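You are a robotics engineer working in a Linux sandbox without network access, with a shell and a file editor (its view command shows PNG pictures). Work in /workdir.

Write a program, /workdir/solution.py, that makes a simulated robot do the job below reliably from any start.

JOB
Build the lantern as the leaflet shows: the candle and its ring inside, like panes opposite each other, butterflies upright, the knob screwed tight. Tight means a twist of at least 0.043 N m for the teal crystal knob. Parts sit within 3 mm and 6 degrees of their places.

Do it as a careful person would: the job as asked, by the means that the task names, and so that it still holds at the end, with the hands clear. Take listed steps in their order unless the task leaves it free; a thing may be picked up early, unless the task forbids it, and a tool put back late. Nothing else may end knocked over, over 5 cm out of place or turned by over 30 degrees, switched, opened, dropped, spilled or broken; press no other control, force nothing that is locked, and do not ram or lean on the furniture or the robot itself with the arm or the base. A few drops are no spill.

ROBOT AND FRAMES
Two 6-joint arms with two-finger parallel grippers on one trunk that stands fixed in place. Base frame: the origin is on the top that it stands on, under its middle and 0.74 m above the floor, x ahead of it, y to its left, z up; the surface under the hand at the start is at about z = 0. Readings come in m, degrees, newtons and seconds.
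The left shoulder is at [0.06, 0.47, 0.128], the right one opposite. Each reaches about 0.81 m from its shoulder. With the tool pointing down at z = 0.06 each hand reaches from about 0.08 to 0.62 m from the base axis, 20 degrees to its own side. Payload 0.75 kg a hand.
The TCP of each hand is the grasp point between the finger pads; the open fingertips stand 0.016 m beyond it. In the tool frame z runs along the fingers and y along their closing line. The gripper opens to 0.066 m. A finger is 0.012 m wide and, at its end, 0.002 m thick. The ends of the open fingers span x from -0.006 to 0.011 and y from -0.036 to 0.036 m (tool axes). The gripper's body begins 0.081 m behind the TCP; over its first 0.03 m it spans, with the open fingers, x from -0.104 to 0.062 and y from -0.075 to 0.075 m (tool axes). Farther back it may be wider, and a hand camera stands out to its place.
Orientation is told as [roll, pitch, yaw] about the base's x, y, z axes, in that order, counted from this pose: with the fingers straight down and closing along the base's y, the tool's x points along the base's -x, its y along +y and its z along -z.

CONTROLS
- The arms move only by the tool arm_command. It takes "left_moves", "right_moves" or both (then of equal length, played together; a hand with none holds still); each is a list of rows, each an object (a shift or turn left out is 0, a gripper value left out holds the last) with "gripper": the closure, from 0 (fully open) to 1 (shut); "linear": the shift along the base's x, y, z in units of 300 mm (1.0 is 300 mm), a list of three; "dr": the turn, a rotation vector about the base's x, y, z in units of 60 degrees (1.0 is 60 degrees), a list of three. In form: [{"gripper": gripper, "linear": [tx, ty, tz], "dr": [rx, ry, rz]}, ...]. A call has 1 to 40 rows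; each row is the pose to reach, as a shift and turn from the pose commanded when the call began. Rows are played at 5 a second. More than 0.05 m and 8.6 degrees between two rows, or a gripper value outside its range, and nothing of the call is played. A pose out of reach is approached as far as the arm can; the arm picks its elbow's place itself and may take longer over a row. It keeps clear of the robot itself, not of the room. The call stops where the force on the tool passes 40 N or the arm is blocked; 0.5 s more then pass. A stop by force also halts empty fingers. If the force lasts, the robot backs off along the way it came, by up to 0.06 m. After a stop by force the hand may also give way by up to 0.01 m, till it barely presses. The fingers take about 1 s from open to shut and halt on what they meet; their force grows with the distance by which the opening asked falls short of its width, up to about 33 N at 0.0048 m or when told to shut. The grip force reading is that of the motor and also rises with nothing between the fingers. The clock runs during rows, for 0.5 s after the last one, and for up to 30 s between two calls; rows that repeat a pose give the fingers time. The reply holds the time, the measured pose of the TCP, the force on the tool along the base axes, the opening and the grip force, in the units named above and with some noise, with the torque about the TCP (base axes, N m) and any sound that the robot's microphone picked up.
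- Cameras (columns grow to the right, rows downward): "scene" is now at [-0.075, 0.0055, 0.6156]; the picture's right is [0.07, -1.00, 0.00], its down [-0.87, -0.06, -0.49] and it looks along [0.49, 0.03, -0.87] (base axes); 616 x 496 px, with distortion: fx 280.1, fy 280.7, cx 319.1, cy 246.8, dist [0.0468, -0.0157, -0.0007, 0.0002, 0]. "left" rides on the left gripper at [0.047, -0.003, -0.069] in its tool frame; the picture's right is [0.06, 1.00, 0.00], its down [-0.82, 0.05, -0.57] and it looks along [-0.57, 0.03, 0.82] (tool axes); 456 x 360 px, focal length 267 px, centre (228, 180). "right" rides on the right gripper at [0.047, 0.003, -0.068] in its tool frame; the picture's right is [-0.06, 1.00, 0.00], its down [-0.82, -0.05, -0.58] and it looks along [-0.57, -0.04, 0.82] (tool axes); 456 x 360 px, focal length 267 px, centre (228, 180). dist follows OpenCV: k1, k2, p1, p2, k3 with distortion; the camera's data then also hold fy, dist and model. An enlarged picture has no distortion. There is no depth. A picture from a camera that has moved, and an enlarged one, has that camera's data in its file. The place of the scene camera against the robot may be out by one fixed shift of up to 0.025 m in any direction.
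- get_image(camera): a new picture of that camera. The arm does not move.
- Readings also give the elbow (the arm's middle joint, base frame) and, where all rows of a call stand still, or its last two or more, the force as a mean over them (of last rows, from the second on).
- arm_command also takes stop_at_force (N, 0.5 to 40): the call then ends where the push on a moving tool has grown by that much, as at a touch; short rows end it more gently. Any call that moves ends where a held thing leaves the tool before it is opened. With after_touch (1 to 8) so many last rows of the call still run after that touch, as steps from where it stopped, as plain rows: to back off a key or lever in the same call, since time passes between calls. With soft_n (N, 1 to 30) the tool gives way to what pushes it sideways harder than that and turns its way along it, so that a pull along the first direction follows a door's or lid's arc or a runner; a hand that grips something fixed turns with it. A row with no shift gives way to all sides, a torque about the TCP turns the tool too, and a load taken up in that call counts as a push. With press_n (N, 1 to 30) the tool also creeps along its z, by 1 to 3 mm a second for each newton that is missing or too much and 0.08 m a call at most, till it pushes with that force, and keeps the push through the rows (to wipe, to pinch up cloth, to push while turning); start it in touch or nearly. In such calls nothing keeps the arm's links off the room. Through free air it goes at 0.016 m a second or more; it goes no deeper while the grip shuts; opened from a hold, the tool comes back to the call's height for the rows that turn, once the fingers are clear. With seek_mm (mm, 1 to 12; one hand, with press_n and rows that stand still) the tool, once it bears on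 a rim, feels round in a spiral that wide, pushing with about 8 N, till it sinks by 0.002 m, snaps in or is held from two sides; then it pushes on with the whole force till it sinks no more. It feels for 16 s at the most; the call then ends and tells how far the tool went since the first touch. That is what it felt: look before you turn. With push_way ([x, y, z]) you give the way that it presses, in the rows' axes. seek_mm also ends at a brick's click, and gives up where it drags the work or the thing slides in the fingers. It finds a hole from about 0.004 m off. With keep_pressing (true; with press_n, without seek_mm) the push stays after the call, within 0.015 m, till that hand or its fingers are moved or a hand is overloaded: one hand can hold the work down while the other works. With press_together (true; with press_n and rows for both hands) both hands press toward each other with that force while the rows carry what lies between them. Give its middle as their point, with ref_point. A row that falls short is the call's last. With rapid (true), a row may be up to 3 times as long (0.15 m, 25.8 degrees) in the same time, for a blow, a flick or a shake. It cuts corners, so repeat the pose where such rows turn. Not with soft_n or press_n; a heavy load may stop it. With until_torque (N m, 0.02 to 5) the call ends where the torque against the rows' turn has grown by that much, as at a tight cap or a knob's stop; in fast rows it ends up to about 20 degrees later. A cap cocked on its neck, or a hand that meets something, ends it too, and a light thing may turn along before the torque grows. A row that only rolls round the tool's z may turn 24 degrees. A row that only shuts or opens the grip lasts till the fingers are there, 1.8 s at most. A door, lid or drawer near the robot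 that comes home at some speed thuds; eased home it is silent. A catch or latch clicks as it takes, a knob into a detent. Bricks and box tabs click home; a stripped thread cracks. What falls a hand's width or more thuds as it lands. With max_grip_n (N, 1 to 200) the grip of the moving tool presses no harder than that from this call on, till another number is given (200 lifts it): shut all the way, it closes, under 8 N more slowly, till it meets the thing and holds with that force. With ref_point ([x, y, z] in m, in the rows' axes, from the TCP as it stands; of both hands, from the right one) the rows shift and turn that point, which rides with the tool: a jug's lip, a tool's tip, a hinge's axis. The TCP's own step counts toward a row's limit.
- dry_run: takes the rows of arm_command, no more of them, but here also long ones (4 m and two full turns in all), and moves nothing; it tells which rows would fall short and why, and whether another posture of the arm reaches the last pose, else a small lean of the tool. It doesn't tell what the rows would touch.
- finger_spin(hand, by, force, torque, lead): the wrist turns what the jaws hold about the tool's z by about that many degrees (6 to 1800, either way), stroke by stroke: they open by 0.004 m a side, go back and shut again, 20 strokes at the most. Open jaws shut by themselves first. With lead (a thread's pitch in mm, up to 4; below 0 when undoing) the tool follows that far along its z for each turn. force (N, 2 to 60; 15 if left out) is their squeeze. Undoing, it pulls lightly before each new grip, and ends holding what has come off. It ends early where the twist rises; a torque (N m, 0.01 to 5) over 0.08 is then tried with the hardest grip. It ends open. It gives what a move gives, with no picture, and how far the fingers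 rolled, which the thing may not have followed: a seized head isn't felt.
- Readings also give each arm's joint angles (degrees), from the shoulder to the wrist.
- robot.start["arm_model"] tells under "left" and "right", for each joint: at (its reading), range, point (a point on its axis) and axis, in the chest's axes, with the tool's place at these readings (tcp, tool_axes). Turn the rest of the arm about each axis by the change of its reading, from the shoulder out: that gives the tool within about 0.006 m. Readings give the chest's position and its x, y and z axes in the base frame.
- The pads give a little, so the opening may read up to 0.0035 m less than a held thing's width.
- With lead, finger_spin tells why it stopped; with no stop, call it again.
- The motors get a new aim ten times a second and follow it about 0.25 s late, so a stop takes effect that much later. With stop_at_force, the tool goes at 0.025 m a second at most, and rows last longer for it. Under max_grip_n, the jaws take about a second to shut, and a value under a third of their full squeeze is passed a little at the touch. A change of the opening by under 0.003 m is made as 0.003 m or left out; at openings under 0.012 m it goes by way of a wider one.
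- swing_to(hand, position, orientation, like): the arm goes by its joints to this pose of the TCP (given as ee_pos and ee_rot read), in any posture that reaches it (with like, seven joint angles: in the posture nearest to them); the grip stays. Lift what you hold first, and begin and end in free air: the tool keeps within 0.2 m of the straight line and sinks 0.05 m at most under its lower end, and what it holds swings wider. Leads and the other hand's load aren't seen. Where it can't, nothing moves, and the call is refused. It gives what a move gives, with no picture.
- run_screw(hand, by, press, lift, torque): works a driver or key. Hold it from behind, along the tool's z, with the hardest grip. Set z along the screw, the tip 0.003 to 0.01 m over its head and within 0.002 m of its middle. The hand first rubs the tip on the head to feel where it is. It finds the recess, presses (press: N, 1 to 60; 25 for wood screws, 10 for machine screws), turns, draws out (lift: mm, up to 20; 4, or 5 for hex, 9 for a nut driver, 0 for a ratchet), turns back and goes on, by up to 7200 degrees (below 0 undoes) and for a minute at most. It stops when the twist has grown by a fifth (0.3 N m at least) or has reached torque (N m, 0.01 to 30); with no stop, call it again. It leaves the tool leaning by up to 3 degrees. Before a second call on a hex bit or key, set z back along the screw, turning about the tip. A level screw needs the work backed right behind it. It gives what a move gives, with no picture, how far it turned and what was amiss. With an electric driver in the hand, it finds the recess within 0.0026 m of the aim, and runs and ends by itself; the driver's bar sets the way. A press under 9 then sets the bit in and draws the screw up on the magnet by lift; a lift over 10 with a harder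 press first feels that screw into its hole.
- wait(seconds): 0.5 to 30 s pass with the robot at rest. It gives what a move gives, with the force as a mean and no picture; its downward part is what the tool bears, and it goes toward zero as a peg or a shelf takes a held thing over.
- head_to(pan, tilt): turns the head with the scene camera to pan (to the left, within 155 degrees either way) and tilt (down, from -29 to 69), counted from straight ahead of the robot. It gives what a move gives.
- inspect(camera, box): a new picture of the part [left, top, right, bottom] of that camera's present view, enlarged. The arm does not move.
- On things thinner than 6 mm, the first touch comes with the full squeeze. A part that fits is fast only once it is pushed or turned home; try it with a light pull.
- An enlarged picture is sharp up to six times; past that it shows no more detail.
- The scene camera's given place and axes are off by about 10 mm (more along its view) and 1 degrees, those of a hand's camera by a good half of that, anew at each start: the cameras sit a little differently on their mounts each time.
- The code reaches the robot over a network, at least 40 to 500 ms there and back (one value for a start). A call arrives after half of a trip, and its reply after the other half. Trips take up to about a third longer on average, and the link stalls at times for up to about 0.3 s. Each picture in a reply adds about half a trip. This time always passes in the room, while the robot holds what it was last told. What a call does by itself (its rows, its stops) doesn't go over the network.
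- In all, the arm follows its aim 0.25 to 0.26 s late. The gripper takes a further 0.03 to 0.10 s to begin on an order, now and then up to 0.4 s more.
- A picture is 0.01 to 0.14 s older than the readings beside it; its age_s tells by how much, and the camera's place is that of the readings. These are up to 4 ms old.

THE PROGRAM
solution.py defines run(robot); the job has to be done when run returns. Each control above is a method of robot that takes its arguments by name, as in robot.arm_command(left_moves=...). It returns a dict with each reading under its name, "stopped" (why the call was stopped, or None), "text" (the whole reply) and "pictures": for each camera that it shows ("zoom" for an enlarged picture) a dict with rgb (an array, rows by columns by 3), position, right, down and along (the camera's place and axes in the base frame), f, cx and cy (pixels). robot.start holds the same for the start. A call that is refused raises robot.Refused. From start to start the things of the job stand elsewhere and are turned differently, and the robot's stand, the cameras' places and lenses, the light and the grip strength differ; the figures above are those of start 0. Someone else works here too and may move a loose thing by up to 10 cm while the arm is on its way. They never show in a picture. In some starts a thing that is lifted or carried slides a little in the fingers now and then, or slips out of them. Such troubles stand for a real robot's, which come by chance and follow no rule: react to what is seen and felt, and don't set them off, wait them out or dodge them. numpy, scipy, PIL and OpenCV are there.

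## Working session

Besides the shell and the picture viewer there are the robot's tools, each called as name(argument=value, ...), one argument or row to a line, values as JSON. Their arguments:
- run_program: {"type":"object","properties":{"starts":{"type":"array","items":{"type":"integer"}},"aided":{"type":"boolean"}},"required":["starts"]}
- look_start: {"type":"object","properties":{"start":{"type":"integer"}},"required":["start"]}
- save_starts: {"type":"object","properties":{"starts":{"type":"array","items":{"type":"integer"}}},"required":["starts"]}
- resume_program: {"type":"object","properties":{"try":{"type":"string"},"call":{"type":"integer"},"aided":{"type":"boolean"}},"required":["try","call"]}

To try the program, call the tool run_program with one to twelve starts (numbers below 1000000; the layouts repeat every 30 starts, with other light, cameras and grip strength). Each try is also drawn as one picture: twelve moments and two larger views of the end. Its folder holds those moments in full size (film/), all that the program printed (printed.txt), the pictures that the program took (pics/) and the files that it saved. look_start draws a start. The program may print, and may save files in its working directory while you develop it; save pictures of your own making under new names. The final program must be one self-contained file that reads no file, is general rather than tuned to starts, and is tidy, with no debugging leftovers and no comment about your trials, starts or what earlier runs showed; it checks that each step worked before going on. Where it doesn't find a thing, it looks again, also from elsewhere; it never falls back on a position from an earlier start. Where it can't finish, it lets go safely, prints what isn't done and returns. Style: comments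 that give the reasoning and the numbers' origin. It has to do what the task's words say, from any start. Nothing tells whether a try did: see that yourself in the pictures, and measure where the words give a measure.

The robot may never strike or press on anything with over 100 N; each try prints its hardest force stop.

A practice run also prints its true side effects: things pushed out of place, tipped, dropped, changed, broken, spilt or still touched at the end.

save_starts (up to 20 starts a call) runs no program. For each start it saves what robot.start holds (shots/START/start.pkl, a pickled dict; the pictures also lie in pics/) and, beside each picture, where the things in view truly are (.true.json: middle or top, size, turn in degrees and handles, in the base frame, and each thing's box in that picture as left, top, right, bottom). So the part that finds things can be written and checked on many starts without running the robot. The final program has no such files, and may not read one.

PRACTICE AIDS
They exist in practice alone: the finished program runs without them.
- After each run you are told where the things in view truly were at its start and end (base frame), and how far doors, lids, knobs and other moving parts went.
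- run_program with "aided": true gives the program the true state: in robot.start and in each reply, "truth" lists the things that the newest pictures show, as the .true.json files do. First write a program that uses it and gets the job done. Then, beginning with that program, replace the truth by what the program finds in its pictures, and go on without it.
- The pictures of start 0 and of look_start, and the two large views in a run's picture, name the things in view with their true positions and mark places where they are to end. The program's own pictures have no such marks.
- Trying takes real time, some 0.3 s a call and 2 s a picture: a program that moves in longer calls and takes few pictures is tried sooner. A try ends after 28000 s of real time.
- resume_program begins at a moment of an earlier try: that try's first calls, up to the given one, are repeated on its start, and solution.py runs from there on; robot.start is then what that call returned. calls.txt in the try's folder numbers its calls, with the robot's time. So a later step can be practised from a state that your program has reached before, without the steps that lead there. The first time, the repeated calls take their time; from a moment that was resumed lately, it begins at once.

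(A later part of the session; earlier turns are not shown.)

```bash
cd /workdir && cat src/g_plan.py src/h_hands.py
```

```text
# ------------------------------------------------------------------------------------- planning

# How each part is handled, in mm. The fingers take it at `height` above its foot, where it is `width`
# across, with that point `depth` beyond the TCP, but with no fingertip below `floor`. It first meets
# the lantern at `entry` above its seat.
Handling = collections.namedtuple('Handling', 'height width depth floor entry')
HANDLING = {shape: Handling(*np.multiply(sizes, MM)) for shape, sizes in {
    BASE: (23, 48, 13, 20, 0), CANDLE: (34, 38, 6, 10, 6), RING: (6, 48, 12, 1.5, 46), POST: (92, 16, 6, 20, 13),
    PANE: (84, 3, 6, 20, 107), BUTTERFLY: (84, 3, 6, 20, 107), ROOF: (33, 32, 10, 26, 9.5),
    KNOB: (23.5, 27, 9, 5, 4)}.items()}
STAND_OFF = 35 * MM  # drawn back by this much, the fingertips are clear of any of the parts
LIFT = 55 * MM  # frees a part from the deepest rack (18 mm), even if it slides 3 cm in the fingers
HOVER = 30 * MM  # the least height above the entry; clears the posts' pegs, and the flame, which is 21 mm high
# Angles in degrees between the fingers and a part's axis; the large ones are for parts that lie.
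TILTS = [0] + [side * tilt for side in (1, -1) for tilt in (10, 17, 24, 35, 45, 55, 66, 78, 90, 105)]

# Both arms reach this place well. The right one is a little nearer, as it must stand upright over the
# knob. Turned by 15 degrees, the lantern shows that arm, which has the panes on its side, a corner.
WORKPLACE = shift(0.265, -0.04, BOARD_TOP) @ turn(Z, 15 * DEG)

# source and target are the twins of the part's poses to be used.
Plan = collections.namedtuple('Plan', 'cost arm thing grasp source target')


class Grasp:
    """The tool's pose in a part's axes, and the width that comes between the fingers.

    The open fingers leave `play` on each side, and close along a line at most `slant` off level.
    """

    def __init__(self, pose, width, makeshift=False):
        self.pose, self.width = pose, width
        self.play, self.slant = (6 * MM, 25 * DEG) if makeshift else (11 * MM, 9 * DEG)


def grasp_on(shape, tilt):
    height, width, depth, floor, _ = HANDLING[shape]
    pose = shift(z=height) @ pointing(0, tilt) @ shift(z=-depth)
    return Grasp(raised(pose, max(floor - apply(pose, square(12, 16))[:, Z].min(), 0)), width)


def grasps_across(shape, heights, reach):
    """Makeshifts along a part that lies. The corners of the fingertips go `reach` mm past its axis."""
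    for height, tilt, yaw in itertools.product(heights, np.arange(45, 136, 15) * DEG, (0, np.pi)):
        depth = 16 - (reach - 6 * abs(np.cos(tilt))) / np.sin(tilt)
        yield Grasp(shift(z=height * MM) @ pointing(yaw, tilt) @ shift(z=-depth * MM), HANDLING[shape].width, True)


GRASPS = {shape: [grasp_on(shape, tilt * DEG) for tilt in TILTS] for shape in HANDLING}
# For a part in a tight spot: a shallower grip, or another place on it.
MAKESHIFTS = {shape: [Grasp(grasp.pose @ shift(z=-3 * MM), grasp.width, True) for grasp in GRASPS[shape]]
              for shape in HANDLING}
MAKESHIFTS[CANDLE] += grasps_across(CANDLE, (10, 22, 43), 9)
MAKESHIFTS[POST] += grasps_across(POST, (22, 45, 68, 90, 110), 5.5)
# The knob is short enough to be taken by its ends. As it lies, its axis slopes by 0 or 11 degrees.
MAKESHIFTS[KNOB] += [Grasp(shift(*KNOB.middle()) @ pointing(yaw * DEG, 85 * DEG) @ turn(Z, side * DEG)
                           @ shift(z=-10 * MM), KNOB.height, True) for yaw in (0, 15, 30) for side in (90, -90)]


def opening_for(width, play):
    return min(width + 2 * play, FULLY_OPEN)


def strain(joints):
    """Grows as the arm stretches, leans back, straightens its wrist or winds it up."""
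    _, shoulder, _, roll, pitch, spin = joints / DEG
    excess = (shoulder - 20) / 30, (-15 - shoulder) / 30, (40 - pitch) / 25, abs(roll) / 150, (abs(spin) - 90) / 120
    return np.sum(np.maximum(excess, 0) ** 2)


class Planner(Finder):
    """Chooses the arm and the grasp with which a part gets from one pose to another."""

    def __init__(self, robot):
        super().__init__(robot)
        self.tried = collections.Counter()

    def easiest_twin(self, arm, thing, pose, grasp, play, rise):
        """The cost of working on a part at a pose with that grasp, and the twin for which it is least."""
        options = []
        for twin in thing.shape.twins(pose):
            tool = twin @ grasp.pose
            slant = np.arcsin(min(abs(tool[Z, Y]), 1))
            if slant < grasp.slant and angle_between(tool[:3, Z], -UP) < 70 * DEG:
                postures = [arm.joints_for(each) for each in (tool, tool @ shift(z=-STAND_OFF), raised(tool, rise))]
                if all(map(arm.allows, postures)):
                    options.append((max(map(strain, postures)) + 0.5 * (1 + tool[Z, Z]) + slant, postures, twin))
        best, opening = (np.inf, None), opening_for(grasp.width, play)
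        obstacles = self.obstacles(but=[thing]) if options else []
        for cost, postures, twin in sorted(options, key=lambda option: option[0]):
            if cost < best[0] and gap(arm.solids(postures[0], opening), obstacles, 1 * MM) > -0.5 * MM:
                # Room to spare is judged 6 mm higher, so that the top underneath does not count.
                postures[0] = arm.joints_for(raised(twin @ grasp.pose, 6 * MM))
                room = min(gap(arm.solids(joints, opening), obstacles, 8 * MM) for joints in postures)
                cost += 2 * (1 - room / (8 * MM)) ** 2
                if room > 1 * MM and cost < best[0]:
                    best = cost, twin
        return best

    def plans(self, thing, source, target, grasps=GRASPS):
        """All ways to bring a part from one pose to another, the easiest first; makeshifts if need be."""
        plans = []
        for arm, grasp in itertools.product(self.arms, grasps[thing.shape]):
            pick, here = self.easiest_twin(arm, thing, source, grasp, grasp.play, LIFT)
            if here is not None:
                put, there = self.easiest_twin(arm, thing, target, grasp, 7 * MM, HANDLING[thing.shape].entry + HOVER)
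                if there is not None:
                    # A way that has failed gives place to the next best.
                    cost = pick + put + (grasps is MAKESHIFTS) + 0.5 * self.tried[arm, thing, grasp]
                    plans.append(Plan(cost, arm, thing, grasp, here, there))
        if plans or grasps is MAKESHIFTS:
            return sorted(plans, key=lambda plan: plan.cost)
        return self.plans(thing, source, target, MAKESHIFTS)

    def free_places(self, thing, near, attitude, room):
        """Poses on the bare board with room around them, the nearest to a point first."""
        top, others = BOARD.at(self.board.pose)[0], self.solids(but=[self.board, thing])
        if thing is not self.base:
            others += BASE.at(WORKPLACE)
        for offset in sorted(grid(0.2, 10 * MM), key=np.linalg.norm):
            pose = shift(near[X] + offset[X], near[Y] + offset[Y], BOARD_TOP) @ attitude
            solids = thing.shape.at(pose)
            footprint = np.vstack([solid.points for solid in solids]) * (1, 1, 0) + UP * BOARD_TOP / 2
            if (all(top.distance(footprint + side).max() < 0 for side in grid(15 * MM, 15 * MM))
                    and gap(solids, others, room) >= room):
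                yield pose

    def relay(self, thing, target):
        """For a part that lies in the way or the wrong way round: a plan that lays it better, or None."""
        options = []
        for attitude, yaw in itertools.product(ATTITUDES[thing.shape], range(0, 360, 12)):
            near = self.chance.normal((thing.middle + BENCH_MIDDLE) / 2, 80 * MM)
            for place in itertools.islice(self.free_places(thing, near, turn(Z, yaw * DEG) @ attitude, 28 * MM), 1):
                for plan in self.plans(thing, thing.pose, place)[:1]:
                    options += [(plan, -plan.cost - onward.cost) for onward in self.plans(thing, place, target)]
        return best_of(options)[0]


# ------------------------------------------------------------------------------------- handling

# Spreads for fit(), in tool axes: between the pads a part can slide and pivot, but do little else.
IN_FINGERS = np.r_[3 * MM, 1 * MM, 3 * MM, 0.6 * DEG, 5 * DEG, 1.2 * DEG]
# What is left of a camera's error after the calibration.
CAMERA_DOUBT = np.r_[[1.5 * MM] * 3, [0.25 * DEG] * 3]
FINE = 4 * MM  # the step with which an arm strays least, by a third of a millimetre


class Handler(Planner):
    """Picks parts up and puts them in."""

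    @staticmethod
    def holds(arm):
        """Shut on nothing, the fingers read under half a millimetre; on a pane, nearly two."""
        return arm.reading('opening') > 0.8 * MM

    # ---- picking up

    def eye_up(self, arm, thing):
        """Brings the pose of a thing just ahead of the hand up to date, by the hand's own camera."""
        shape, middle = self.look_of(thing), shift(*thing.middle)
        view = self.view(arm, around(shape, thing.pose, 15 * MM))
        self.screen(thing, view)
        poses = [middle @ turn(Z, yaw * DEG) @ inverse(middle) @ thing.pose for yaw in range(-20, 21, 2)]
        shifts = grid(12 * MM, 1.5 * MM)
        moved = best_of(self.refine(shape, guess, view)
                        for guess in peaks(scan(shape, poses, shifts, view, 1 * MM), poses, shifts, 2))
        unmoved = self.refine(shape, thing.pose, view)
        pose, share = moved if moved[1] > unmoved[1] + CLEARLY else unmoved
        if share < 0.8 * SEEN:
            thing.lost, thing.on = True, None
            raise Trouble(f'the {thing.name} is not where it should be')
        self.place(thing, pose)

    def reach_for(self, arm, thing, grasp):
        """Brings the open fingers round a thing, after a last look from the stand-off."""
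        def stand_off():
            return arm.eased(thing.pose @ grasp.pose @ shift(z=-STAND_OFF))

        arm.span = grasp.width
        self.make_room(arm, arm.solids(arm.joints_for(thing.pose @ grasp.pose)))
        self.travel(arm, stand_off(), opening_for(arm.span, grasp.play))
        for _ in range(3):
            # Posts hide each other and a pane shows only its edge, so their whole rack is gone by.
            self.eye_up(arm, thing.on if thing.on in self.racks else thing)
            if apart(arm.tool, stand_off())[0] < 5 * MM:
                break
            arm.line(stand_off(), 10 * MM)
        self.close_in(arm, thing, grasp)

    def close_in(self, arm, thing, grasp):
        goal = thing.pose @ grasp.pose
        if not arm.line_up(goal, -goal[:3, Z], 1 * MM):
            self.let_go(arm)
            raise Trouble(f'the fingers did not get round the {thing.name}')
        arm.nudge(-goal[:3, Z] * (inverse(goal) @ arm.tool)[Z, 3])

    def close_on(self, arm, thing, force=200):
        """The pads give by up to 3.5 mm, so the opening may read that much less than the width."""
        if not (-5 * MM < arm.grip(0, force) - arm.span < 4 * MM and self.holds(arm)):
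            self.let_go(arm)
            raise Trouble(f'the fingers missed the {thing.name}')

    @staticmethod
    def let_go(arm):
        tool, arm.load = arm.tool, None
        arm.grip(max(opening_for(arm.span, 7 * MM), arm.reading('opening')))
        arm.line(arm.eased(tool @ shift(z=-STAND_OFF)), 10 * MM)

    def pick(self, plan, lift=LIFT):
        arm, thing = plan.arm, plan.thing
        self.tried[arm, thing, plan.grasp] += 1
        thing.pose = plan.source
        self.reach_for(arm, thing, plan.grasp)
        self.close_on(arm, thing)
        thing.slot = (thing.on, thing.pose) if thing.on in self.racks else None
        arm.load, arm.in_hand, thing.on = thing, inverse(arm.tool) @ thing.pose, None
        arm.line(raised(arm.tool, lift), 8 * MM)

    # ---- watching

    def register(self, view, carrier):
        """Corrects a view's camera so that the lantern or a rack is where it is noted; only their relation matters."""
        loads = [solid for arm in self.arms if arm.load for solid in arm.load.shape.at(arm.held)]
        view.hide(self.solids(but=[carrier, *self.riders(carrier)]) + loads)
        seen, share = fit(self.look_of(carrier), carrier.pose, [view], shift(*carrier.middle), CAMERA_DOUBT, 2.5 * MM)
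        if share < 0.7 * SEEN or apart(seen, carrier.pose)[0] > 5 * MM:
            carrier.lost = True
            raise Trouble(f'the {carrier.name} and its parts are not as they were')
        view.camera, view.agreement = carrier.pose @ inverse(seen) @ view.camera, share
        view.hide(self.solids())
        return view

    def watch(self, arm, seat, unlike=None):
        """The other hand's view of the load and its seat; from a new side if views are given to differ from."""
        shape, watcher = arm.load.shape, arm.other
        mouth = raised(seat, HANDLING[shape].entry)
        points = np.vstack([around(shape, arm.held, 10 * MM), *(apply(mouth, square(70, z)) for z in (0, -25))])
        if unlike is None:
            return self.register(self.view(watcher, points), self.base)
        foot = shape.solids[0].points
        foot = foot[foot[:, Z] < 1 * MM][::3]
        key_points = np.vstack([apply(raised(mouth, height), foot) for height in (2 * MM, HOVER, HOVER + 20 * MM)])
        way_down = [solid for height in np.arange(0, HANDLING[shape].entry + HOVER, 50 * MM)
                    for solid in arm.solids(arm.joints_for(raised(seat, height) @ inverse(arm.in_hand)))]
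        view = self.look_across(watcher, key_points, points, way_down + arm.solids(loaded=True), unlike)
        return self.register(view, self.base)

    @staticmethod
    def gauge(arm, in_hand, views, slide):
        """Measures the load's pose; from in_hand it may have pivoted between the pads, or slid that far."""
        shape, tool = arm.load.shape, arm.tool
        pads, held = tool @ shift(z=HANDLING[shape].depth), tool @ in_hand
        poses = [pads @ turn(Y, pivot * DEG) @ inverse(pads) @ held for pivot in np.arange(-30, 31, 1.5)]
        shifts = grid(slide, 1.5 * MM, tool[:3, X], tool[:3, Z])
        scores = sum(scan(shape, poses, shifts, view, 1 * MM) for view in views)
        unmoved = fit(shape, held, views, pads, IN_FINGERS)
        # The coarse search hardly notices a slide along long edges, so every slide straight down is fitted too.
        slid = [raised(unmoved[0], -drop) for drop in np.arange(3 * MM, slide, 3 * MM)]
        moved = best_of(fit(shape, pose, views, pads, IN_FINGERS) for pose in peaks(scores, poses, shifts, 4) + slid)
        pose, share = moved if moved[1] > unmoved[1] + CLEARLY / 2 else unmoved
        if share < 0.6 * SEEN:
            raise Trouble(f'the {shape.name} cannot be made out in the hand')
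        return pose

    def seen_off(self, arm, seat):
        """How far the other hand's camera sees the load over its seat, beside it, and leaning."""
        offset = difference(seat, self.gauge(arm, arm.in_hand, [self.watch(arm, seat)], 3 * MM))
        return np.array([offset[Z], np.linalg.norm(offset[:2]), np.linalg.norm(offset[3:5])])

    def stands_at(self, part, carrier, seat, watcher):
        """Whether a view from the side shows a part at that place in the lantern or a rack; up to three are tried."""
        shape, last_pose, views, found = part.shape, part.pose, [], False
        key_points = apply(seat, shape.points[::len(shape.points) // 40])
        # The posts alone meet half of a pane's outline, so more is asked of a part not felt going in.
        needed = SEEN * (1.2 if part.lost else 0.8)
        part.pose, part.on, part.lost = seat, carrier, False
        try:
            for arm in (watcher, watcher.other, watcher):
                views.append(self.look_across(arm, key_points, around(shape, seat, 35 * MM), (), views))
                self.screen(part, self.register(views[-1], carrier))
                pose, share = fit(shape, seat, views[-1:], shift(*part.middle), ANYHOW * (0.3, 0.3, 1, 0.3, 0.3, 2))
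                # Sideways the fit is loose, since 3 mm of each end of a pane are hidden in a groove.
                found = share > needed and (abs(shape.middle(pose) - part.middle) / MM < (4.5, 4.5, 2.5)).all()
                if found:
                    break
                self.send_to_rest(arm)
        finally:
            if not found:
                part.pose, part.on, part.lost = last_pose, None, True
        return found

    # ---- putting in

    @staticmethod
    def height_over(arm, seat):
        return arm.held[Z, 3] - seat[Z, 3]

    def lower(self, arm, seat, height, step=FINE):
        """Lowers the load in steps to a height over its seat, or until it stays behind; returns how high it is.

        The arm is a spring of about 0.6 N a millimetre, so a few millimetres of lag are a light push.
        """
        aim = self.height_over(arm, seat)
        while aim > height and self.height_over(arm, seat) < aim + 3 * MM + step / 3:
            drop, aim = min(step, aim - height), max(aim - step, height)
            if step > FINE:
                arm.line(raised(seat, aim) @ inverse(arm.in_hand), 5 * MM, free=False)
            else:
                arm.nudge(-drop * UP)
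        return self.height_over(arm, seat)

    def enter(self, arm, seat, attempt):
        """Lowers the hovering load into its seat, and tells whether it is home."""
        entry = HANDLING[arm.load.shape].entry
        deep, inside = entry > 20 * MM, max(entry - 14 * MM, -1 * MM)
        # Should the same aim fail twice, the fault is in the aim; so then it is varied.
        aim = shift(*self.chance.normal(0, 0.8 * MM * (attempt > 1), 2)) @ seat
        arm.line(raised(aim, entry + 20 * MM) @ inverse(arm.in_hand), 10 * MM)
        if (not arm.line_up(raised(aim, entry) @ inverse(arm.in_hand), UP, 0.5 * MM, arm.in_hand)
                or self.lower(arm, aim, inside) > inside + 6 * MM):
            return False
        if deep:
            # A pane that catches on a post does not hold the hand back, but pivots by 20 degrees.
            if (self.seen_off(arm, seat) > (entry - 5 * MM, 12 * MM, 8 * DEG)).any():
                return False
            if self.lower(arm, aim, 5 * MM, 15 * MM) < 10 * MM:
                self.lower(arm, aim, -1 * MM)
            # One that has missed a groove goes down nearly as far, but spreads the posts by 4 degrees.
            if self.watch(arm, seat).agreement < 0.9 * SEEN:
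                return False
        if 1.5 * MM < self.height_over(arm, seat) < 10 * MM:
            arm.press(4)
        # If a part always stops as high, that is its seat and the height was gauged wrongly.
        if deep:
            return self.height_over(arm, seat) < (3 + 1.5 * attempt) * MM
        return (self.height_over(arm, seat) < (3 + 0.5 * attempt) * MM
                and (self.seen_off(arm, seat) < (min(entry / 2, 3 * MM) + attempt * MM, 4 * MM, 6 * DEG)).all())

    def insert(self, arm, seat):
        """Fits the load to the lantern. Whatever else happens, it is not left half in."""
        part, as_taken, hover = arm.load, arm.in_hand, HANDLING[arm.load.shape].entry + HOVER
        # It comes in higher than need be, since it may have slid down on the way.
        self.travel(arm, arm.eased(raised(seat, hover + 15 * MM) @ inverse(arm.in_hand)))
        for attempt in range(6):
            views, home = [], False
            for _ in range(2):
                views.append(self.watch(arm, seat, views))
            arm.in_hand = inverse(arm.tool) @ self.gauge(arm, as_taken, views, 39 * MM)
            self.travel(arm.other, arm.other.tool_at(views[0].joints))  # back to the better of the two views
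            try:
                home = self.enter(arm, seat, attempt)
            finally:
                if not home:
                    arm.line(raised(arm.tool, hover - self.height_over(arm, seat)), 8 * MM)
            if home:
                part.pose, part.on = seat, self.base
                self.let_go(arm)
                if not self.stands_at(part, self.base, seat, arm.other):
                    raise Trouble(f'the {part.name} has not stayed in its seat')
                return
        raise Trouble(f'the {part.name} does not go in')

    def set_down(self, arm, pose):
        """Lowers the load, which is over that pose, until it rests."""
        thing = arm.load
        self.lower(arm, pose, -3 * MM, 6 * MM)
        self.place(thing, pose)
        self.let_go(arm)
        self.eye_up(arm, thing)

    def carry_to(self, arm, pose):
        self.travel(arm, raised(pose, LIFT) @ inverse(arm.in_hand))
        arm.line_up(raised(pose, HOVER) @ inverse(arm.in_hand), UP, 1 * MM, arm.in_hand)
        self.set_down(arm, pose)
```

```bash
cd /workdir && cat dev/dbg.py dev/hooks.py dev/fault2.py dev/L dev/lint.py; ls runs | tail -5; ls runs/042* | head -30
```

```text
# ======================= development overlay (not part of the final program) =======================
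import pickle, time, glob, sys, traceback
np.set_printoptions(precision=2, suppress=True, linewidth=170)
def fe(a,b):
    e=difference(a,b); return '%5.1f %5.1f %5.1f |%5.1f %5.1f %5.1f'%(*(e[:3]/MM),*(e[3:]/DEG))
LOG=open('log.txt','w'); T0=time.time()
def log(*a): print('%4d %5.0f %4.0f'%(PX.n,PX.t,time.time()-T0),*a,file=LOG,flush=True)
class Proxy:
    def __init__(s,robot):
        s.r=robot; s.start=robot.start; s.Refused=robot.Refused; s.n=0; s.t=0; s.truth=robot.start.get('truth'); s.calls=[]
    def __getattr__(s,name):
        if name.startswith('__'): raise AttributeError(name)
        def f(**k):
            s.n+=1; r=getattr(s.r,name)(**k); s.t=r.get('time_s',s.t); s.truth=r.get('truth')
            s.calls.append((s.n,name,k,{a:b for a,b in r.items() if a not in('pictures','text')}))
            odd=[l for l in r['text'].split('\n') if l and not l.startswith(('left','right','time','chest','head','hardest','stops'))] if name not in ('get_image','inspect') else []
            if odd: log('TEXT',odd)
            return r
        return f
VIEWS=[]
_view=Bench.view
def view(self,arm,points=None):
    v=_view(self,arm,points); v.id=len(VIEWS)
    VIEWS.append(dict(png=cv2.imencode('.png',v.rgb)[1],f=v.f,cx=v.centre[0]+.5,cy=v.centre[1]+.5,T=v.camera,side=arm.side,n=PX.n,truth=PX.truth,
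        q=[a.joints for a in self.arms],open=[a.reading('opening') for a in self.arms],err=[a.errors for a in self.arms],mount=[a.mount for a in self.arms],
        things=[(t.name,t.shape.name,t.pose,self.things.index(t.on) if t.on else None,t.lost) for t in self.things],load=[(self.things.index(a.load),a.in_hand) if a.load else None for a in self.arms],
        tag='/'.join(f.name for f in traceback.extract_stack()[-4:-1])))
    return v
Bench.view=view
def save():
    pickle.dump(dict(views=[],calls=PX.calls),open('state.pkl','wb'))
    for k in range(0,len(VIEWS),80): pickle.dump(VIEWS[k:k+80],open('views%02d.pkl'%(k//80),'wb'))
def wrap(cls,name,show,static=False):
    f=getattr(cls,name)
    def g(*a,**k):
        t=time.time(); pre=dict(held=[x.held if x.load else None for x in B.arms])
        try: r=f(*a,**k)
        except Trouble as e: log(name,'TROUBLE',e); raise
        PRE.update(pre); log(name,show(r,*a,**k),'%.1fs'%(time.time()-t)); return r
    setattr(cls,name,staticmethod(g) if static else g)
PRE={}
def mm(p): return '(%.1f %.1f %.1f)'%tuple(np.array(p)*1e3)
def tru(name,p):
    c=[t for t in PX.truth or [] if t['name'].split()[-1]==name.split()[-1]]
    if not c: return ''
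    t=min(c,key=lambda t:np.linalg.norm(t['centre']-p)); return 'TRUE%s t%d'%(mm(t['centre']-p),t['tilt'])
def tilt(T): return angle_between(T[:3,2],(0,0,1))/DEG
wrap(Finder,'confirm',lambda r,s,t,*a:'%s %s v%d'%(t.name,r and mm(t.middle)+' t%.1f '%tilt(t.pose)+tru(t.name,t.middle),len(VIEWS)-1))
wrap(Finder,'adjust',lambda r,s,*a:'n%d med %.2f max %s'%(len(r),np.median(r),np.sort(r)[-3:]))
wrap(Finder,'sort_panes',lambda r,s,*a:(mm(s.board.pose[:3,3]),[p.name[0] for p in s.panes]))
_pick=Handler.pick
def pick(s,r,*a):
    log('== %s %s cost %.2f tilt %d from %s to %s q %s'%(r.thing.name,r.arm.side,r.cost,(TILTS+list(range(1000,1200)))[(GRASPS[r.thing.shape]+MAKESHIFTS[r.thing.shape]).index(r.grasp)],mm(r.source[:3,3]),mm(r.target[:3,3]),(r.arm.joints_for(r.target@r.grasp.pose)/DEG).astype(int))); _pick(s,r,*a)
    log('picked',fe(r.grasp.pose,inverse(r.arm.in_hand))+' open %.1f'%(r.arm.reading('opening')*1e3))
Handler.pick=pick
_fit=fit; SH=[]
def fit(*a,**k):
    r=_fit(*a,**k); SH.append(r); del SH[:-40]; return r
def share(p): return '%.2f '%next((s for q,s in SH[::-1] if q is p),-1)
_eye=Handler.eye_up
def eye_up(s,a,t):
    p=t.pose
    try: _eye(s,a,t)
    except Trouble: log('eye_up TROUBLE v%d %.2f'%(len(VIEWS)-1,max(x for _,x in SH[-6:]))); raise
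    log('eye_up','v%d '%(len(VIEWS)-1)+share(t.pose)+fe(p,t.pose)+' '+tru(t.name,t.middle))
Handler.eye_up=eye_up
wrap(Handler,'register',lambda r,s,v,c:'v%d %.2f '%(v.id,SH[-1][1])+fe(c.pose,SH[-1][0])+' az %.0f'%(np.arctan2(*(v.eye-s.base.middle)[1::-1])/DEG))
def boff():
    c=[t for t in PX.truth or [] if t['name']=='lantern base']
    if c: PRE['boff']=np.array(c[0]['centre'])-B.base.middle
    return PRE.get('boff',np.zeros(3))
_gauge=Handler.gauge
def gauge(a,ih,views,slide):
    try: r=_gauge(a,ih,views,slide)
    except Trouble as e: log('gauge TROUBLE',e); raise
    log('gauge',share(r)+fe(a.tool@ih,r)+' '+tru(a.load.name,a.load.shape.middle(r)+boff()))
    return r
Handler.gauge=staticmethod(gauge)
wrap(Arm,'line_up',lambda r,a,g,b,w,tip=np.eye(4):'%s '%r+fe(g@tip,a.tool@tip))
wrap(Handler,'lower',lambda r,s,a,seat,h,*x:'%.0f '%(h*1e3)+fe(seat,a.held))
wrap(Arm,'press',lambda r,a,*x:fe(PRE['held'][a.side=='right'],a.held))
wrap(Handler,'seen_off',lambda r,*a:(r/(MM,MM,DEG)).round(1))
wrap(Handler,'stands_at',lambda r,s,p,c,seat,*a:'%s %s %.2f '%(p.name,r,SH[-1][1])+fe(seat,SH[-1][0]))
wrap(Handler,'enter',lambda r,s,a,*x:'%s %s'%(a.load.name,r))
wrap(Arm,'twist',lambda r,a,*x:(int(r[0]/DEG),r[1],mm(a.tool[:3,3]),a.reading('moment')[2],a.reading('opening'),int(a.joints[5]/DEG)))
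_run=run; _init=Builder.__init__; _print=print
def init(s,r):
    global B; B=s; _init(s,r)
Builder.__init__=init
def print(*a,**k):
    if 'file' not in k: log('PRINT',*a,'@','/'.join(f.name for f in traceback.extract_tb(sys.exc_info()[2]) if f.name!='g'))
    _print(*a,**k)
def run(robot):
  global PX
  PX=Proxy(robot)
  try: _run(PX); log('done')
  except Exception: log('FAILED',traceback.format_exc()[-1200:])
  finally: save()

# fault injection (development only): let go of a part early in its carry
DROPS={}; _getattr=Proxy.__getattr__; PENDING=[]
def _ga(s,name):
    f=_getattr(s,name)
    if name!='arm_command' or not PENDING: return f
    def g(**k):
        side,row,op=PENDING[0]; key=side+'_moves'
        if key not in k: return f(**k)
        PENDING.clear(); row=min(row,len(k[key])-3); mv=k[key][:row+2]
        for m in mv[row-1:]: m['gripper']=max(0,1-(op+.01)/.066)
        r=dict(f(**{key:mv})); r['stopped']='lost it (injected, row %d)'%row; return r
    return g
Proxy.__getattr__=_ga
_pick2=Handler.pick
def pick(s,r,*a):
    if not DROPS:
        rng=np.random.default_rng(int(abs(PX.start['right_ee_pos'][0]*1e4+PX.start['left_ee_pos'][1]*1e5)))
        DROPS.update(rng=rng,post=int(rng.integers(1,5)) if rng.random()<.8 else 0,roof=1,knob=1)
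        DROPS.update(candle=int(not DROPS['post']))
        if np.abs(np.r_[PX.start['left_ee_pos'],PX.start['right_ee_pos']]-SPARE).max()<.001: DROPS.update(post=0,roof=0,knob=0,candle=0)
    _pick2(s,r,*a); key=r.thing.name
    if key in DROPS and s.goal is not None:
        DROPS[key]-=1
        if DROPS[key]==0: PENDING.append((r.arm.side,int(DROPS['rng'].integers(2,8)),r.arm.reading('opening')))
Handler.pick=pick
# {'hand': 'left', 'position': [0.353, 0.0364, 0.2236], 'orientation': [0.8, 0.5, 0.0], 'like': [55.9, 44.8, 0.0, 20.8, 0.0, 115.4, 55.9]}
SPARE=[0.353, 0.0364, 0.2236,0.303, -0.1834, 0.2669]

_fetch=Builder.fetch; ONCE=[]
def fetch(s,shape,seat):
    if shape is not KNOB or ONCE: return _fetch(s,shape,seat)
    ONCE.append(1); DROPS['knob']=0; g,m=GRASPS[KNOB][:],MAKESHIFTS[KNOB]; P=[]
    for yaw in range(0,360,40):
        for place in itertools.islice(s.free_places(s.knob,s.knob.middle+(.03,0,0),turn(Z,yaw*DEG)@ATTITUDES[KNOB][0],.028),1):
            P+=s.plans(s.knob,s.knob.pose,place,{KNOB:m[-6:]})
    P=[p for p in P if p.grasp in m[-6:]]
    if P: p=min(P,key=lambda p:p.cost); s.goal=None; s.pick(p); s.carry_to(p.arm,p.target)
Builder.fetch=fetch
#!/bin/bash
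cut -c1-${W:-135} /workdir/runs/$1/log.txt | sed 's/  */ /g; s/ [0-9.]*s$//; s/-0\.0/0/g; s/\b0\.0\b/0/g' | awk -v a=${2:-0} -v b=${3:-99999} '$1>=a && $1<=b {$2="";$3="";print}' | sed 's/  */ /g'
import ast,builtins,sys,re
s=open(sys.argv[1] if len(sys.argv)>1 else '/workdir/solution.py').read().split('# ======================= development')[0]; t=ast.parse(s)
defs=set(dir(builtins))
for n in ast.walk(t):
    if isinstance(n,(ast.FunctionDef,ast.ClassDef)): defs.add(n.name)
    elif isinstance(n,ast.Name) and isinstance(n.ctx,ast.Store): defs.add(n.id)
    elif isinstance(n,ast.arg): defs.add(n.arg)
    elif isinstance(n,ast.alias): defs.add(n.asname or n.name)
    elif isinstance(n,ast.ExceptHandler): defs.add(n.name)
print('undefined',{n.id for n in ast.walk(t) if isinstance(n,ast.Name)}-defs)
print('unused',[d for d in defs-set(dir(builtins)) if d and len(re.findall(r'\b%s\b'%d,s))==1])
print('long',[i+1 for i,l in enumerate(s.split('\n')) if len(l)>120], len(s.split('\n')))
042_start127
042_start128
042_start129
042_start130
042_start131
runs/042_start121:
calls.txt
film
film.png
log.txt
pics
printed.txt
solution.py
state.pkl
views00.pkl

runs/042_start122:
calls.txt
film
film.png
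log.txt
pics
printed.txt
solution.py
state.pkl
views00.pkl
views01.pkl

runs/042_start123:
calls.txt
film
film.png
log.txt
pics
printed.txt
```

```bash
cd /workdir && for r in 122 130 131 127; do echo "=== $r"; grep -nE "PRINT|TEXT|TROUBLE|FAILED|== " runs/042_start$r/log.txt | cut -c1-200 | sed 's/  */ /g' | head -40; done
```

```text
=== 122
8: 90 204 168 == base right cost 0.06 tilt 10 from (242.1 -36.8 8.0) to (265.0 -40.0 8.0) q [ 61 25 91 10 54 -46]
14: 103 225 195 == candle left cost 0.19 tilt 24 from (76.8 129.4 8.3) to (262.9 -40.1 28.1) q [-66 27 85 -2 44 12]
30: 137 291 246 == ring right cost 0.06 tilt 10 from (102.5 -211.6 7.7) to (262.9 -40.1 34.1) q [65 22 93 0 51 6]
48: 173 361 304 == post left cost 0.06 tilt 10 from (295.9 85.4 17.0) to (293.9 13.9 15.1) q [-61 25 76 0 69 15]
63: 202 421 352 == post left cost 0.47 tilt 24 from (343.9 84.5 16.7) to (316.9 -71.0 15.1) q [-62 34 63 -3 59 15]
78: 232 484 410 == post left cost 0.04 tilt 10 from (247.8 86.2 17.2) to (208.9 -9.2 15.0) q [-72 23 79 1 67 4]
93: 268 559 477 == post right cost 0.23 tilt 24 from (199.6 86.5 17.0) to (232.0 -94.1 15.1) q [ 75 6 107 -23 53 74]
97: 280 583 494 TEXT ['heard: thud']
98: 282 585 495 PRINT Trying again, as the right arm lost it (injected, row 6). @ persist/advance/insert/travel/follow/move
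100: 295 628 560 == post right cost 1.61 tilt 1085 from (169.8 -0.7 14.1) to (209.9 -292.3 16.0) q [ 63 -10 146 21 47 -116]
107: 318 686 603 == post right cost 1.65 tilt 1079 from (209.2 -291.9 16.2) to (232.0 -94.1 15.1) q [ 91 6 121 -70 59 121]
122: 346 739 656 == butterfly pane right cost 0.00 tilt 0 from (195.8 -193.2 14.0) to (220.5 -51.6 28.1) q [ 69 19 83 2 73 -34]
140: 389 823 758 == butterfly pane right cost 0.20 tilt 10 from (244.1 -193.4 13.8) to (305.4 -28.6 28.1) q [ 58 26 74 9 70 -47]
158: 432 913 859 == teal pane right cost 0.27 tilt 10 from (291.4 -194.6 14.5) to (251.4 2.4 28.1) q [71 28 71 -6 72 59]
176: 471 985 947 == teal pane right cost 0.01 tilt 0 from (339.2 -195.4 15.0) to (274.5 -82.5 28.1) q [61 18 85 2 73 47]
195: 511 1060 1031 == roof left cost 0.13 tilt 17 from (212.3 243.4 8.6) to (262.9 -40.0 134.6) q [-67 26 63 0 74 9]
198: 517 1070 1037 TEXT ['stopped in row 1 (left hand): the force on the tool passed its limit at 40 N (the readings are from after the stop); the commanded pose is now the measured one']
200: 525 1082 1051 PRINT Trying again, as the left arm lost it (injected, row 3). @ persist/advance/insert/travel/travel/follow/move
202: 539 1118 1090 == roof left cost 0.14 tilt 24 from (220.9 197.3 8.9) to (262.9 -40.0 134.6) q [-66 21 73 -1 62 10]
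217: 566 1173 1143 == knob right cost 0.33 tilt 1025 from (266.5 -306.9 21.4) to (305.0 -285.8 21.5) q [ 28 -2 136 23 38 -96]
224: 586 1209 1191 == knob right cost 1.23 tilt -66 from (305.5 -285.2 21.9) to (262.9 -40.0 180.6) q [ 44 4 111 80 52 74]
250: 675 1459 1500 TEXT ['stopped in row 3 (right hand): the torque grew by the amount asked; the commanded pose is now the measured one']
252: 681 1466 1516 TEXT ['stopped in row 3 (right hand): the torque grew by the amount asked; the commanded pose is now the measured one']
256: 687 1474 1528 PRINT The lantern is built and its knob is tight. @ 
=== 130
8: 96 222 196 == base right cost 0.08 tilt 17 from (307.1 -41.2 8.0) to (265.0 -40.0 8.0) q [ 59 22 96 14 48 -52]
14: 111 246 222 == candle left cost 1.13 tilt 55 from (144.2 150.4 18.7) to (264.2 -40.7 27.8) q [ -78 24 106 96 27 -114]
30: 147 316 277 == ring right cost 0.06 tilt 10 from (218.1 -217.0 7.8) to (264.2 -40.7 33.8) q [65 22 93 -2 52 8]
48: 182 383 330 == post left cost 0.07 tilt 17 from (346.2 88.5 17.0) to (295.2 13.3 14.8) q [-62 22 83 -1 58 14]
78: 265 535 470 == post left cost 0.49 tilt 24 from (297.7 88.6 16.6) to (318.1 -71.7 14.8) q [-63 35 62 -2 58 13]
82: 276 557 488 PRINT Trying again, as the left arm lost it (injected, row 2). @ persist/advance/insert/travel/travel/follow/move
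85: 335 714 782 PRINT Trying again, as the post is nowhere to be seen. @ persist/advance/fetch/fetch/recover/search
88: 394 880 1147 PRINT Trying again, as the post is nowhere to be seen. @ persist/advance/fetch/fetch/recover/search
91: 454 1049 1431 PRINT Trying again, as the post is nowhere to be seen. @ persist/advance/fetch/fetch/recover/search
94: 511 1207 1671 PRINT Trying again, as the post is nowhere to be seen. @ persist/advance/fetch/fetch/recover/search
97: 566 1360 1907 PRINT Trying again, as the post is nowhere to be seen. @ persist/advance/fetch/fetch/recover/search
100: 625 1519 2109 PRINT Trying again, as the post is nowhere to be seen. @ persist/advance/fetch/fetch/recover/search
103: 682 1679 2303 PRINT Trying again, as the post is nowhere to be seen. @ persist/advance/fetch/fetch/recover/search
104: 682 1679 2303 PRINT Giving up, as the post is nowhere to be seen. Not fitted: post, post, post, butterfly pane, butterfly pane, teal pane, teal pane, roof, knob. The knob is not tight. @ run/bui
=== 131
8: 92 211 178 == base right cost 0.05 tilt 10 from (221.6 -34.9 8.0) to (265.0 -40.0 8.0) q [ 61 25 91 7 56 -49]
14: 104 231 205 == candle left cost 0.21 tilt 24 from (93.6 172.4 7.9) to (265.5 -42.2 27.5) q [-67 28 84 -3 43 11]
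29: 134 289 252 == ring right cost 0.12 tilt 10 from (70.9 -254.8 7.6) to (265.5 -42.2 33.5) q [ 63 22 93 1 53 -15]
47: 175 367 317 == post left cost 0.07 tilt 17 from (343.7 90.2 17.0) to (296.6 11.7 14.5) q [-61 22 83 -3 57 16]
62: 214 439 382 == post left cost 0.53 tilt 24 from (248.0 90.5 17.0) to (319.4 -73.3 14.4) q [-63 36 62 -4 58 15]
66: 223 460 399 TEXT ['heard: thud']
67: 225 462 401 PRINT Trying again, as the left arm lost it (injected, row 7). @ persist/advance/insert/travel/travel/follow/move
70: 285 636 658 PRINT Trying again, as the post is nowhere to be seen. @ persist/advance/fetch/fetch/recover/search
73: 347 822 1018 PRINT Trying again, as the post is nowhere to be seen. @ persist/advance/fetch/fetch/recover/search
76: 406 990 1315 PRINT Trying again, as the post is nowhere to be seen. @ persist/advance/fetch/fetch/recover/search
79: 469 1184 1600 PRINT Trying again, as no arm can bring the post to its place. @ persist/advance/fetch/fetch/lay_anew
80: 469 1184 1601 == post right cost 0.24 tilt 24 from (199.5 90.3 17.0) to (319.4 -73.3 14.4) q [ 48 16 93 22 58 -69]
95: 512 1266 1669 == post left cost 0.05 tilt 10 from (294.5 91.7 16.5) to (211.6 -11.1 14.6) q [-72 24 78 0 66 3]
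97: 517 1277 1682 TEXT ['stopped in row 5 (left hand): the force on the tool passed its limit at 40 N (the readings are from after the stop); the commanded pose is now the measured one']
98: 519 1279 1685 line_up TROUBLE the left arm stopped in row 5 (left hand): the force on the tool passed its limit at 40 N (the readings are from after the stop); the commanded pose is now the measu
99: 519 1279 1685 PRINT Trying again, as the left arm stopped in row 5 (left hand): the force on the tool passed its limit at 40 N (the readings are from after the stop); the commanded pose is now th
100: 519 1279 1686 == post left cost 0.05 tilt 17 from (295.2 90.1 17.1) to (211.6 -11.1 14.6) q [-72 20 86 0 56 4]
104: 527 1288 1704 TEXT ['stopped in row 6 (left hand): the force on the tool passed its limit at 40 N (the readings are from after the stop); the commanded pose is now the measured one']
105: 529 1290 1707 line_up TROUBLE the left arm stopped in row 6 (left hand): the force on the tool passed its limit at 40 N (the readings are from after the stop); the commanded pose is now the meas
106: 529 1290 1707 PRINT Trying again, as the left arm stopped in row 6 (left hand): the force on the tool passed its limit at 40 N (the readings are from after the stop); the commanded pose is now t
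107: 529 1290 1707 == post left cost 0.10 tilt 24 from (294.8 90.4 17.6) to (211.6 -11.1 14.6) q [-72 16 94 0 45 4]
111: 537 1298 1726 TEXT ['stopped in row 6 (left hand): the force on the tool passed its limit at 40 N (the readings are from after the stop); the commanded pose is now the measured one']
112: 539 1300 1729 line_up TROUBLE the left arm stopped in row 6 (left hand): the force on the tool passed its limit at 40 N (the readings are from after the stop); the commanded pose is now the meas
113: 539 1300 1729 PRINT Trying again, as the left arm stopped in row 6 (left hand): the force on the tool passed its limit at 40 N (the readings are from after the stop); the commanded pose is now t
114: 539 1300 1729 == post left cost 0.17 tilt 0 from (294.5 90.1 17.5) to (211.6 -11.1 14.6) q [-72 32 65 1 82 3]
119: 554 1323 1753 PRINT Trying again, as the fingers missed the post. @ persist/advance/fetch/fetch/pick/pick/pick/close_on
120: 554 1323 1754 == post left cost 0.22 tilt -10 from (294.4 89.9 17.5) to (211.6 -11.1 14.6) q [-76 32 66 11 81 88]
135: 586 1392 1832 PRINT Trying again, as no arm can bring the post to its place. @ persist/advance/fetch/fetch/lay_anew
136: 586 1392 1848 PRINT Trying again, as no arm can bring the post to its place. @ persist/advance/fetch/fetch/lay_anew
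137: 586 1392 1867 PRINT Trying again, as no arm can bring the post to its place. @ persist/advance/fetch/fetch/lay_anew
138: 586 1392 1876 PRINT Trying again, as no arm can bring the post to its place. @ persist/advance/fetch/fetch/lay_anew
139: 586 1392 1885 PRINT Trying again, as no arm can bring the post to its place. @ persist/advance/fetch/fetch/lay_anew
140: 586 1392 1896 PRINT Trying again, as no arm can bring the post to its place. @ persist/advance/fetch/fetch/lay_anew
141: 586 1392 1905 PRINT Trying again, as no arm can bring the post to its place. @ persist/advance/fetch/fetch/lay_anew
142: 586 1392 1916 PRINT Trying again, as no arm can bring the post to its place. @ persist/advance/fetch/fetch/lay_anew
143: 586 1392 1916 PRINT Giving up, as no arm can bring the post to its place. Not fitted: post, butterfly pane, butterfly pane, teal pane, teal pane, roof, knob. The knob is not tight. @ run/build/p
=== 127
8: 88 208 175 == base right cost 0.17 tilt 17 from (352.0 -38.0 8.0) to (265.0 -40.0 8.0) q [ 60 22 96 12 50 -60]
14: 100 231 206 == candle left cost 0.21 tilt 24 from (169.1 187.8 8.3) to (265.1 -40.9 27.4) q [-68 27 85 2 42 -1]
29: 134 299 257 == ring right cost 0.06 tilt 10 from (135.6 -163.5 7.7) to (265.1 -40.9 33.4) q [ 65 23 93 -2 54 -11]
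47: 171 373 320 == post left cost 0.07 tilt 17 from (346.8 91.8 17.0) to (301.0 9.9 14.4) q [-60 23 81 -5 58 25]
51: 182 395 336 PRINT Trying again, as the left arm lost it (injected, row 7). @ persist/advance/insert/travel/follow/move
61: 218 506 419 == post right cost 1.65 tilt 1083 from (322.8 46.9 16.2) to (252.6 -310.7 16.0) q [ 66 -5 138 -3 47 -83]
64: 229 540 437 TEXT ['stopped in row 8 (right hand): the held thing left the tool; the commanded pose is now the measured one']
65: 231 542 438 PRINT Trying again, as the right arm stopped in row 8 (right hand): the held thing left the tool; the commanded pose is now the measured one. @ persist/advance/fetch/fetch/lay_anew/
71: 257 625 512 == post left cost 1.95 tilt 1071 from (326.7 43.5 16.2) to (261.6 151.1 16.0) q [-61 11 118 -9 62 151]
79: 283 686 555 == post left cost 1.81 tilt 1078 from (261.3 151.0 16.2) to (301.0 9.9 14.4) q [-79 31 74 46 78 -97]
112: 366 834 696 == post left cost 0.55 tilt 24 from (394.2 91.8 16.7) to (315.9 -76.8 14.4) q [-62 37 60 -7 59 23]
137: 433 966 821 == post left cost 0.04 tilt 10 from (297.6 91.1 17.1) to (214.3 -5.0 14.4) q [-71 23 80 0 66 12]
140: 440 980 833 TEXT ['stopped in row 7 (left hand): the held thing left the tool; the commanded pose is now the measured one']
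141: 442 982 834 PRINT Trying again, as the left arm stopped in row 7 (left hand): the held thing left the tool; the commanded pose is now the measured one. @ persist/advance/fetch/fetch/pick/pick/
151: 476 1080 919 PRINT Trying again, as no arm can bring the post to its place. @ persist/advance/fetch/fetch/lay_anew
152: 476 1080 920 == post left cost 0.03 tilt 10 from (249.2 91.2 16.8) to (214.3 -5.0 14.4) q [-71 23 80 0 66 12]
173: 523 1192 1037 PRINT Trying again, as no arm can bring the post to its place. @ persist/advance/fetch/fetch/lay_anew
174: 523 1192 1056 PRINT Trying again, as no arm can bring the post to its place. @ persist/advance/fetch/fetch/lay_anew
175: 523 1192 1078 PRINT Trying again, as no arm can bring the post to its place. @ persist/advance/fetch/fetch/lay_anew
176: 523 1192 1099 PRINT Trying again, as no arm can bring the post to its place. @ persist/advance/fetch/fetch/lay_anew
177: 523 1192 1118 PRINT Trying again, as no arm can bring the post to its place. @ persist/advance/fetch/fetch/lay_anew
178: 523 1192 1132 PRINT Trying again, as no arm can bring the post to its place. @ persist/advance/fetch/fetch/lay_anew
179: 523 1192 1147 PRINT Trying again, as no arm can bring the post to its place. @ persist/advance/fetch/fetch/lay_anew
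180: 523 1192 1161 PRINT Trying again, as no arm can bring the post to its place. @ persist/advance/fetch/fetch/lay_anew
181: 523 1192 1161 PRINT Giving up, as no arm can bring the post to its place. Not fitted: post, butterfly pane, butterfly pane, teal pane, teal pane, roof, knob. The knob is not tight. @ run/build/p
```

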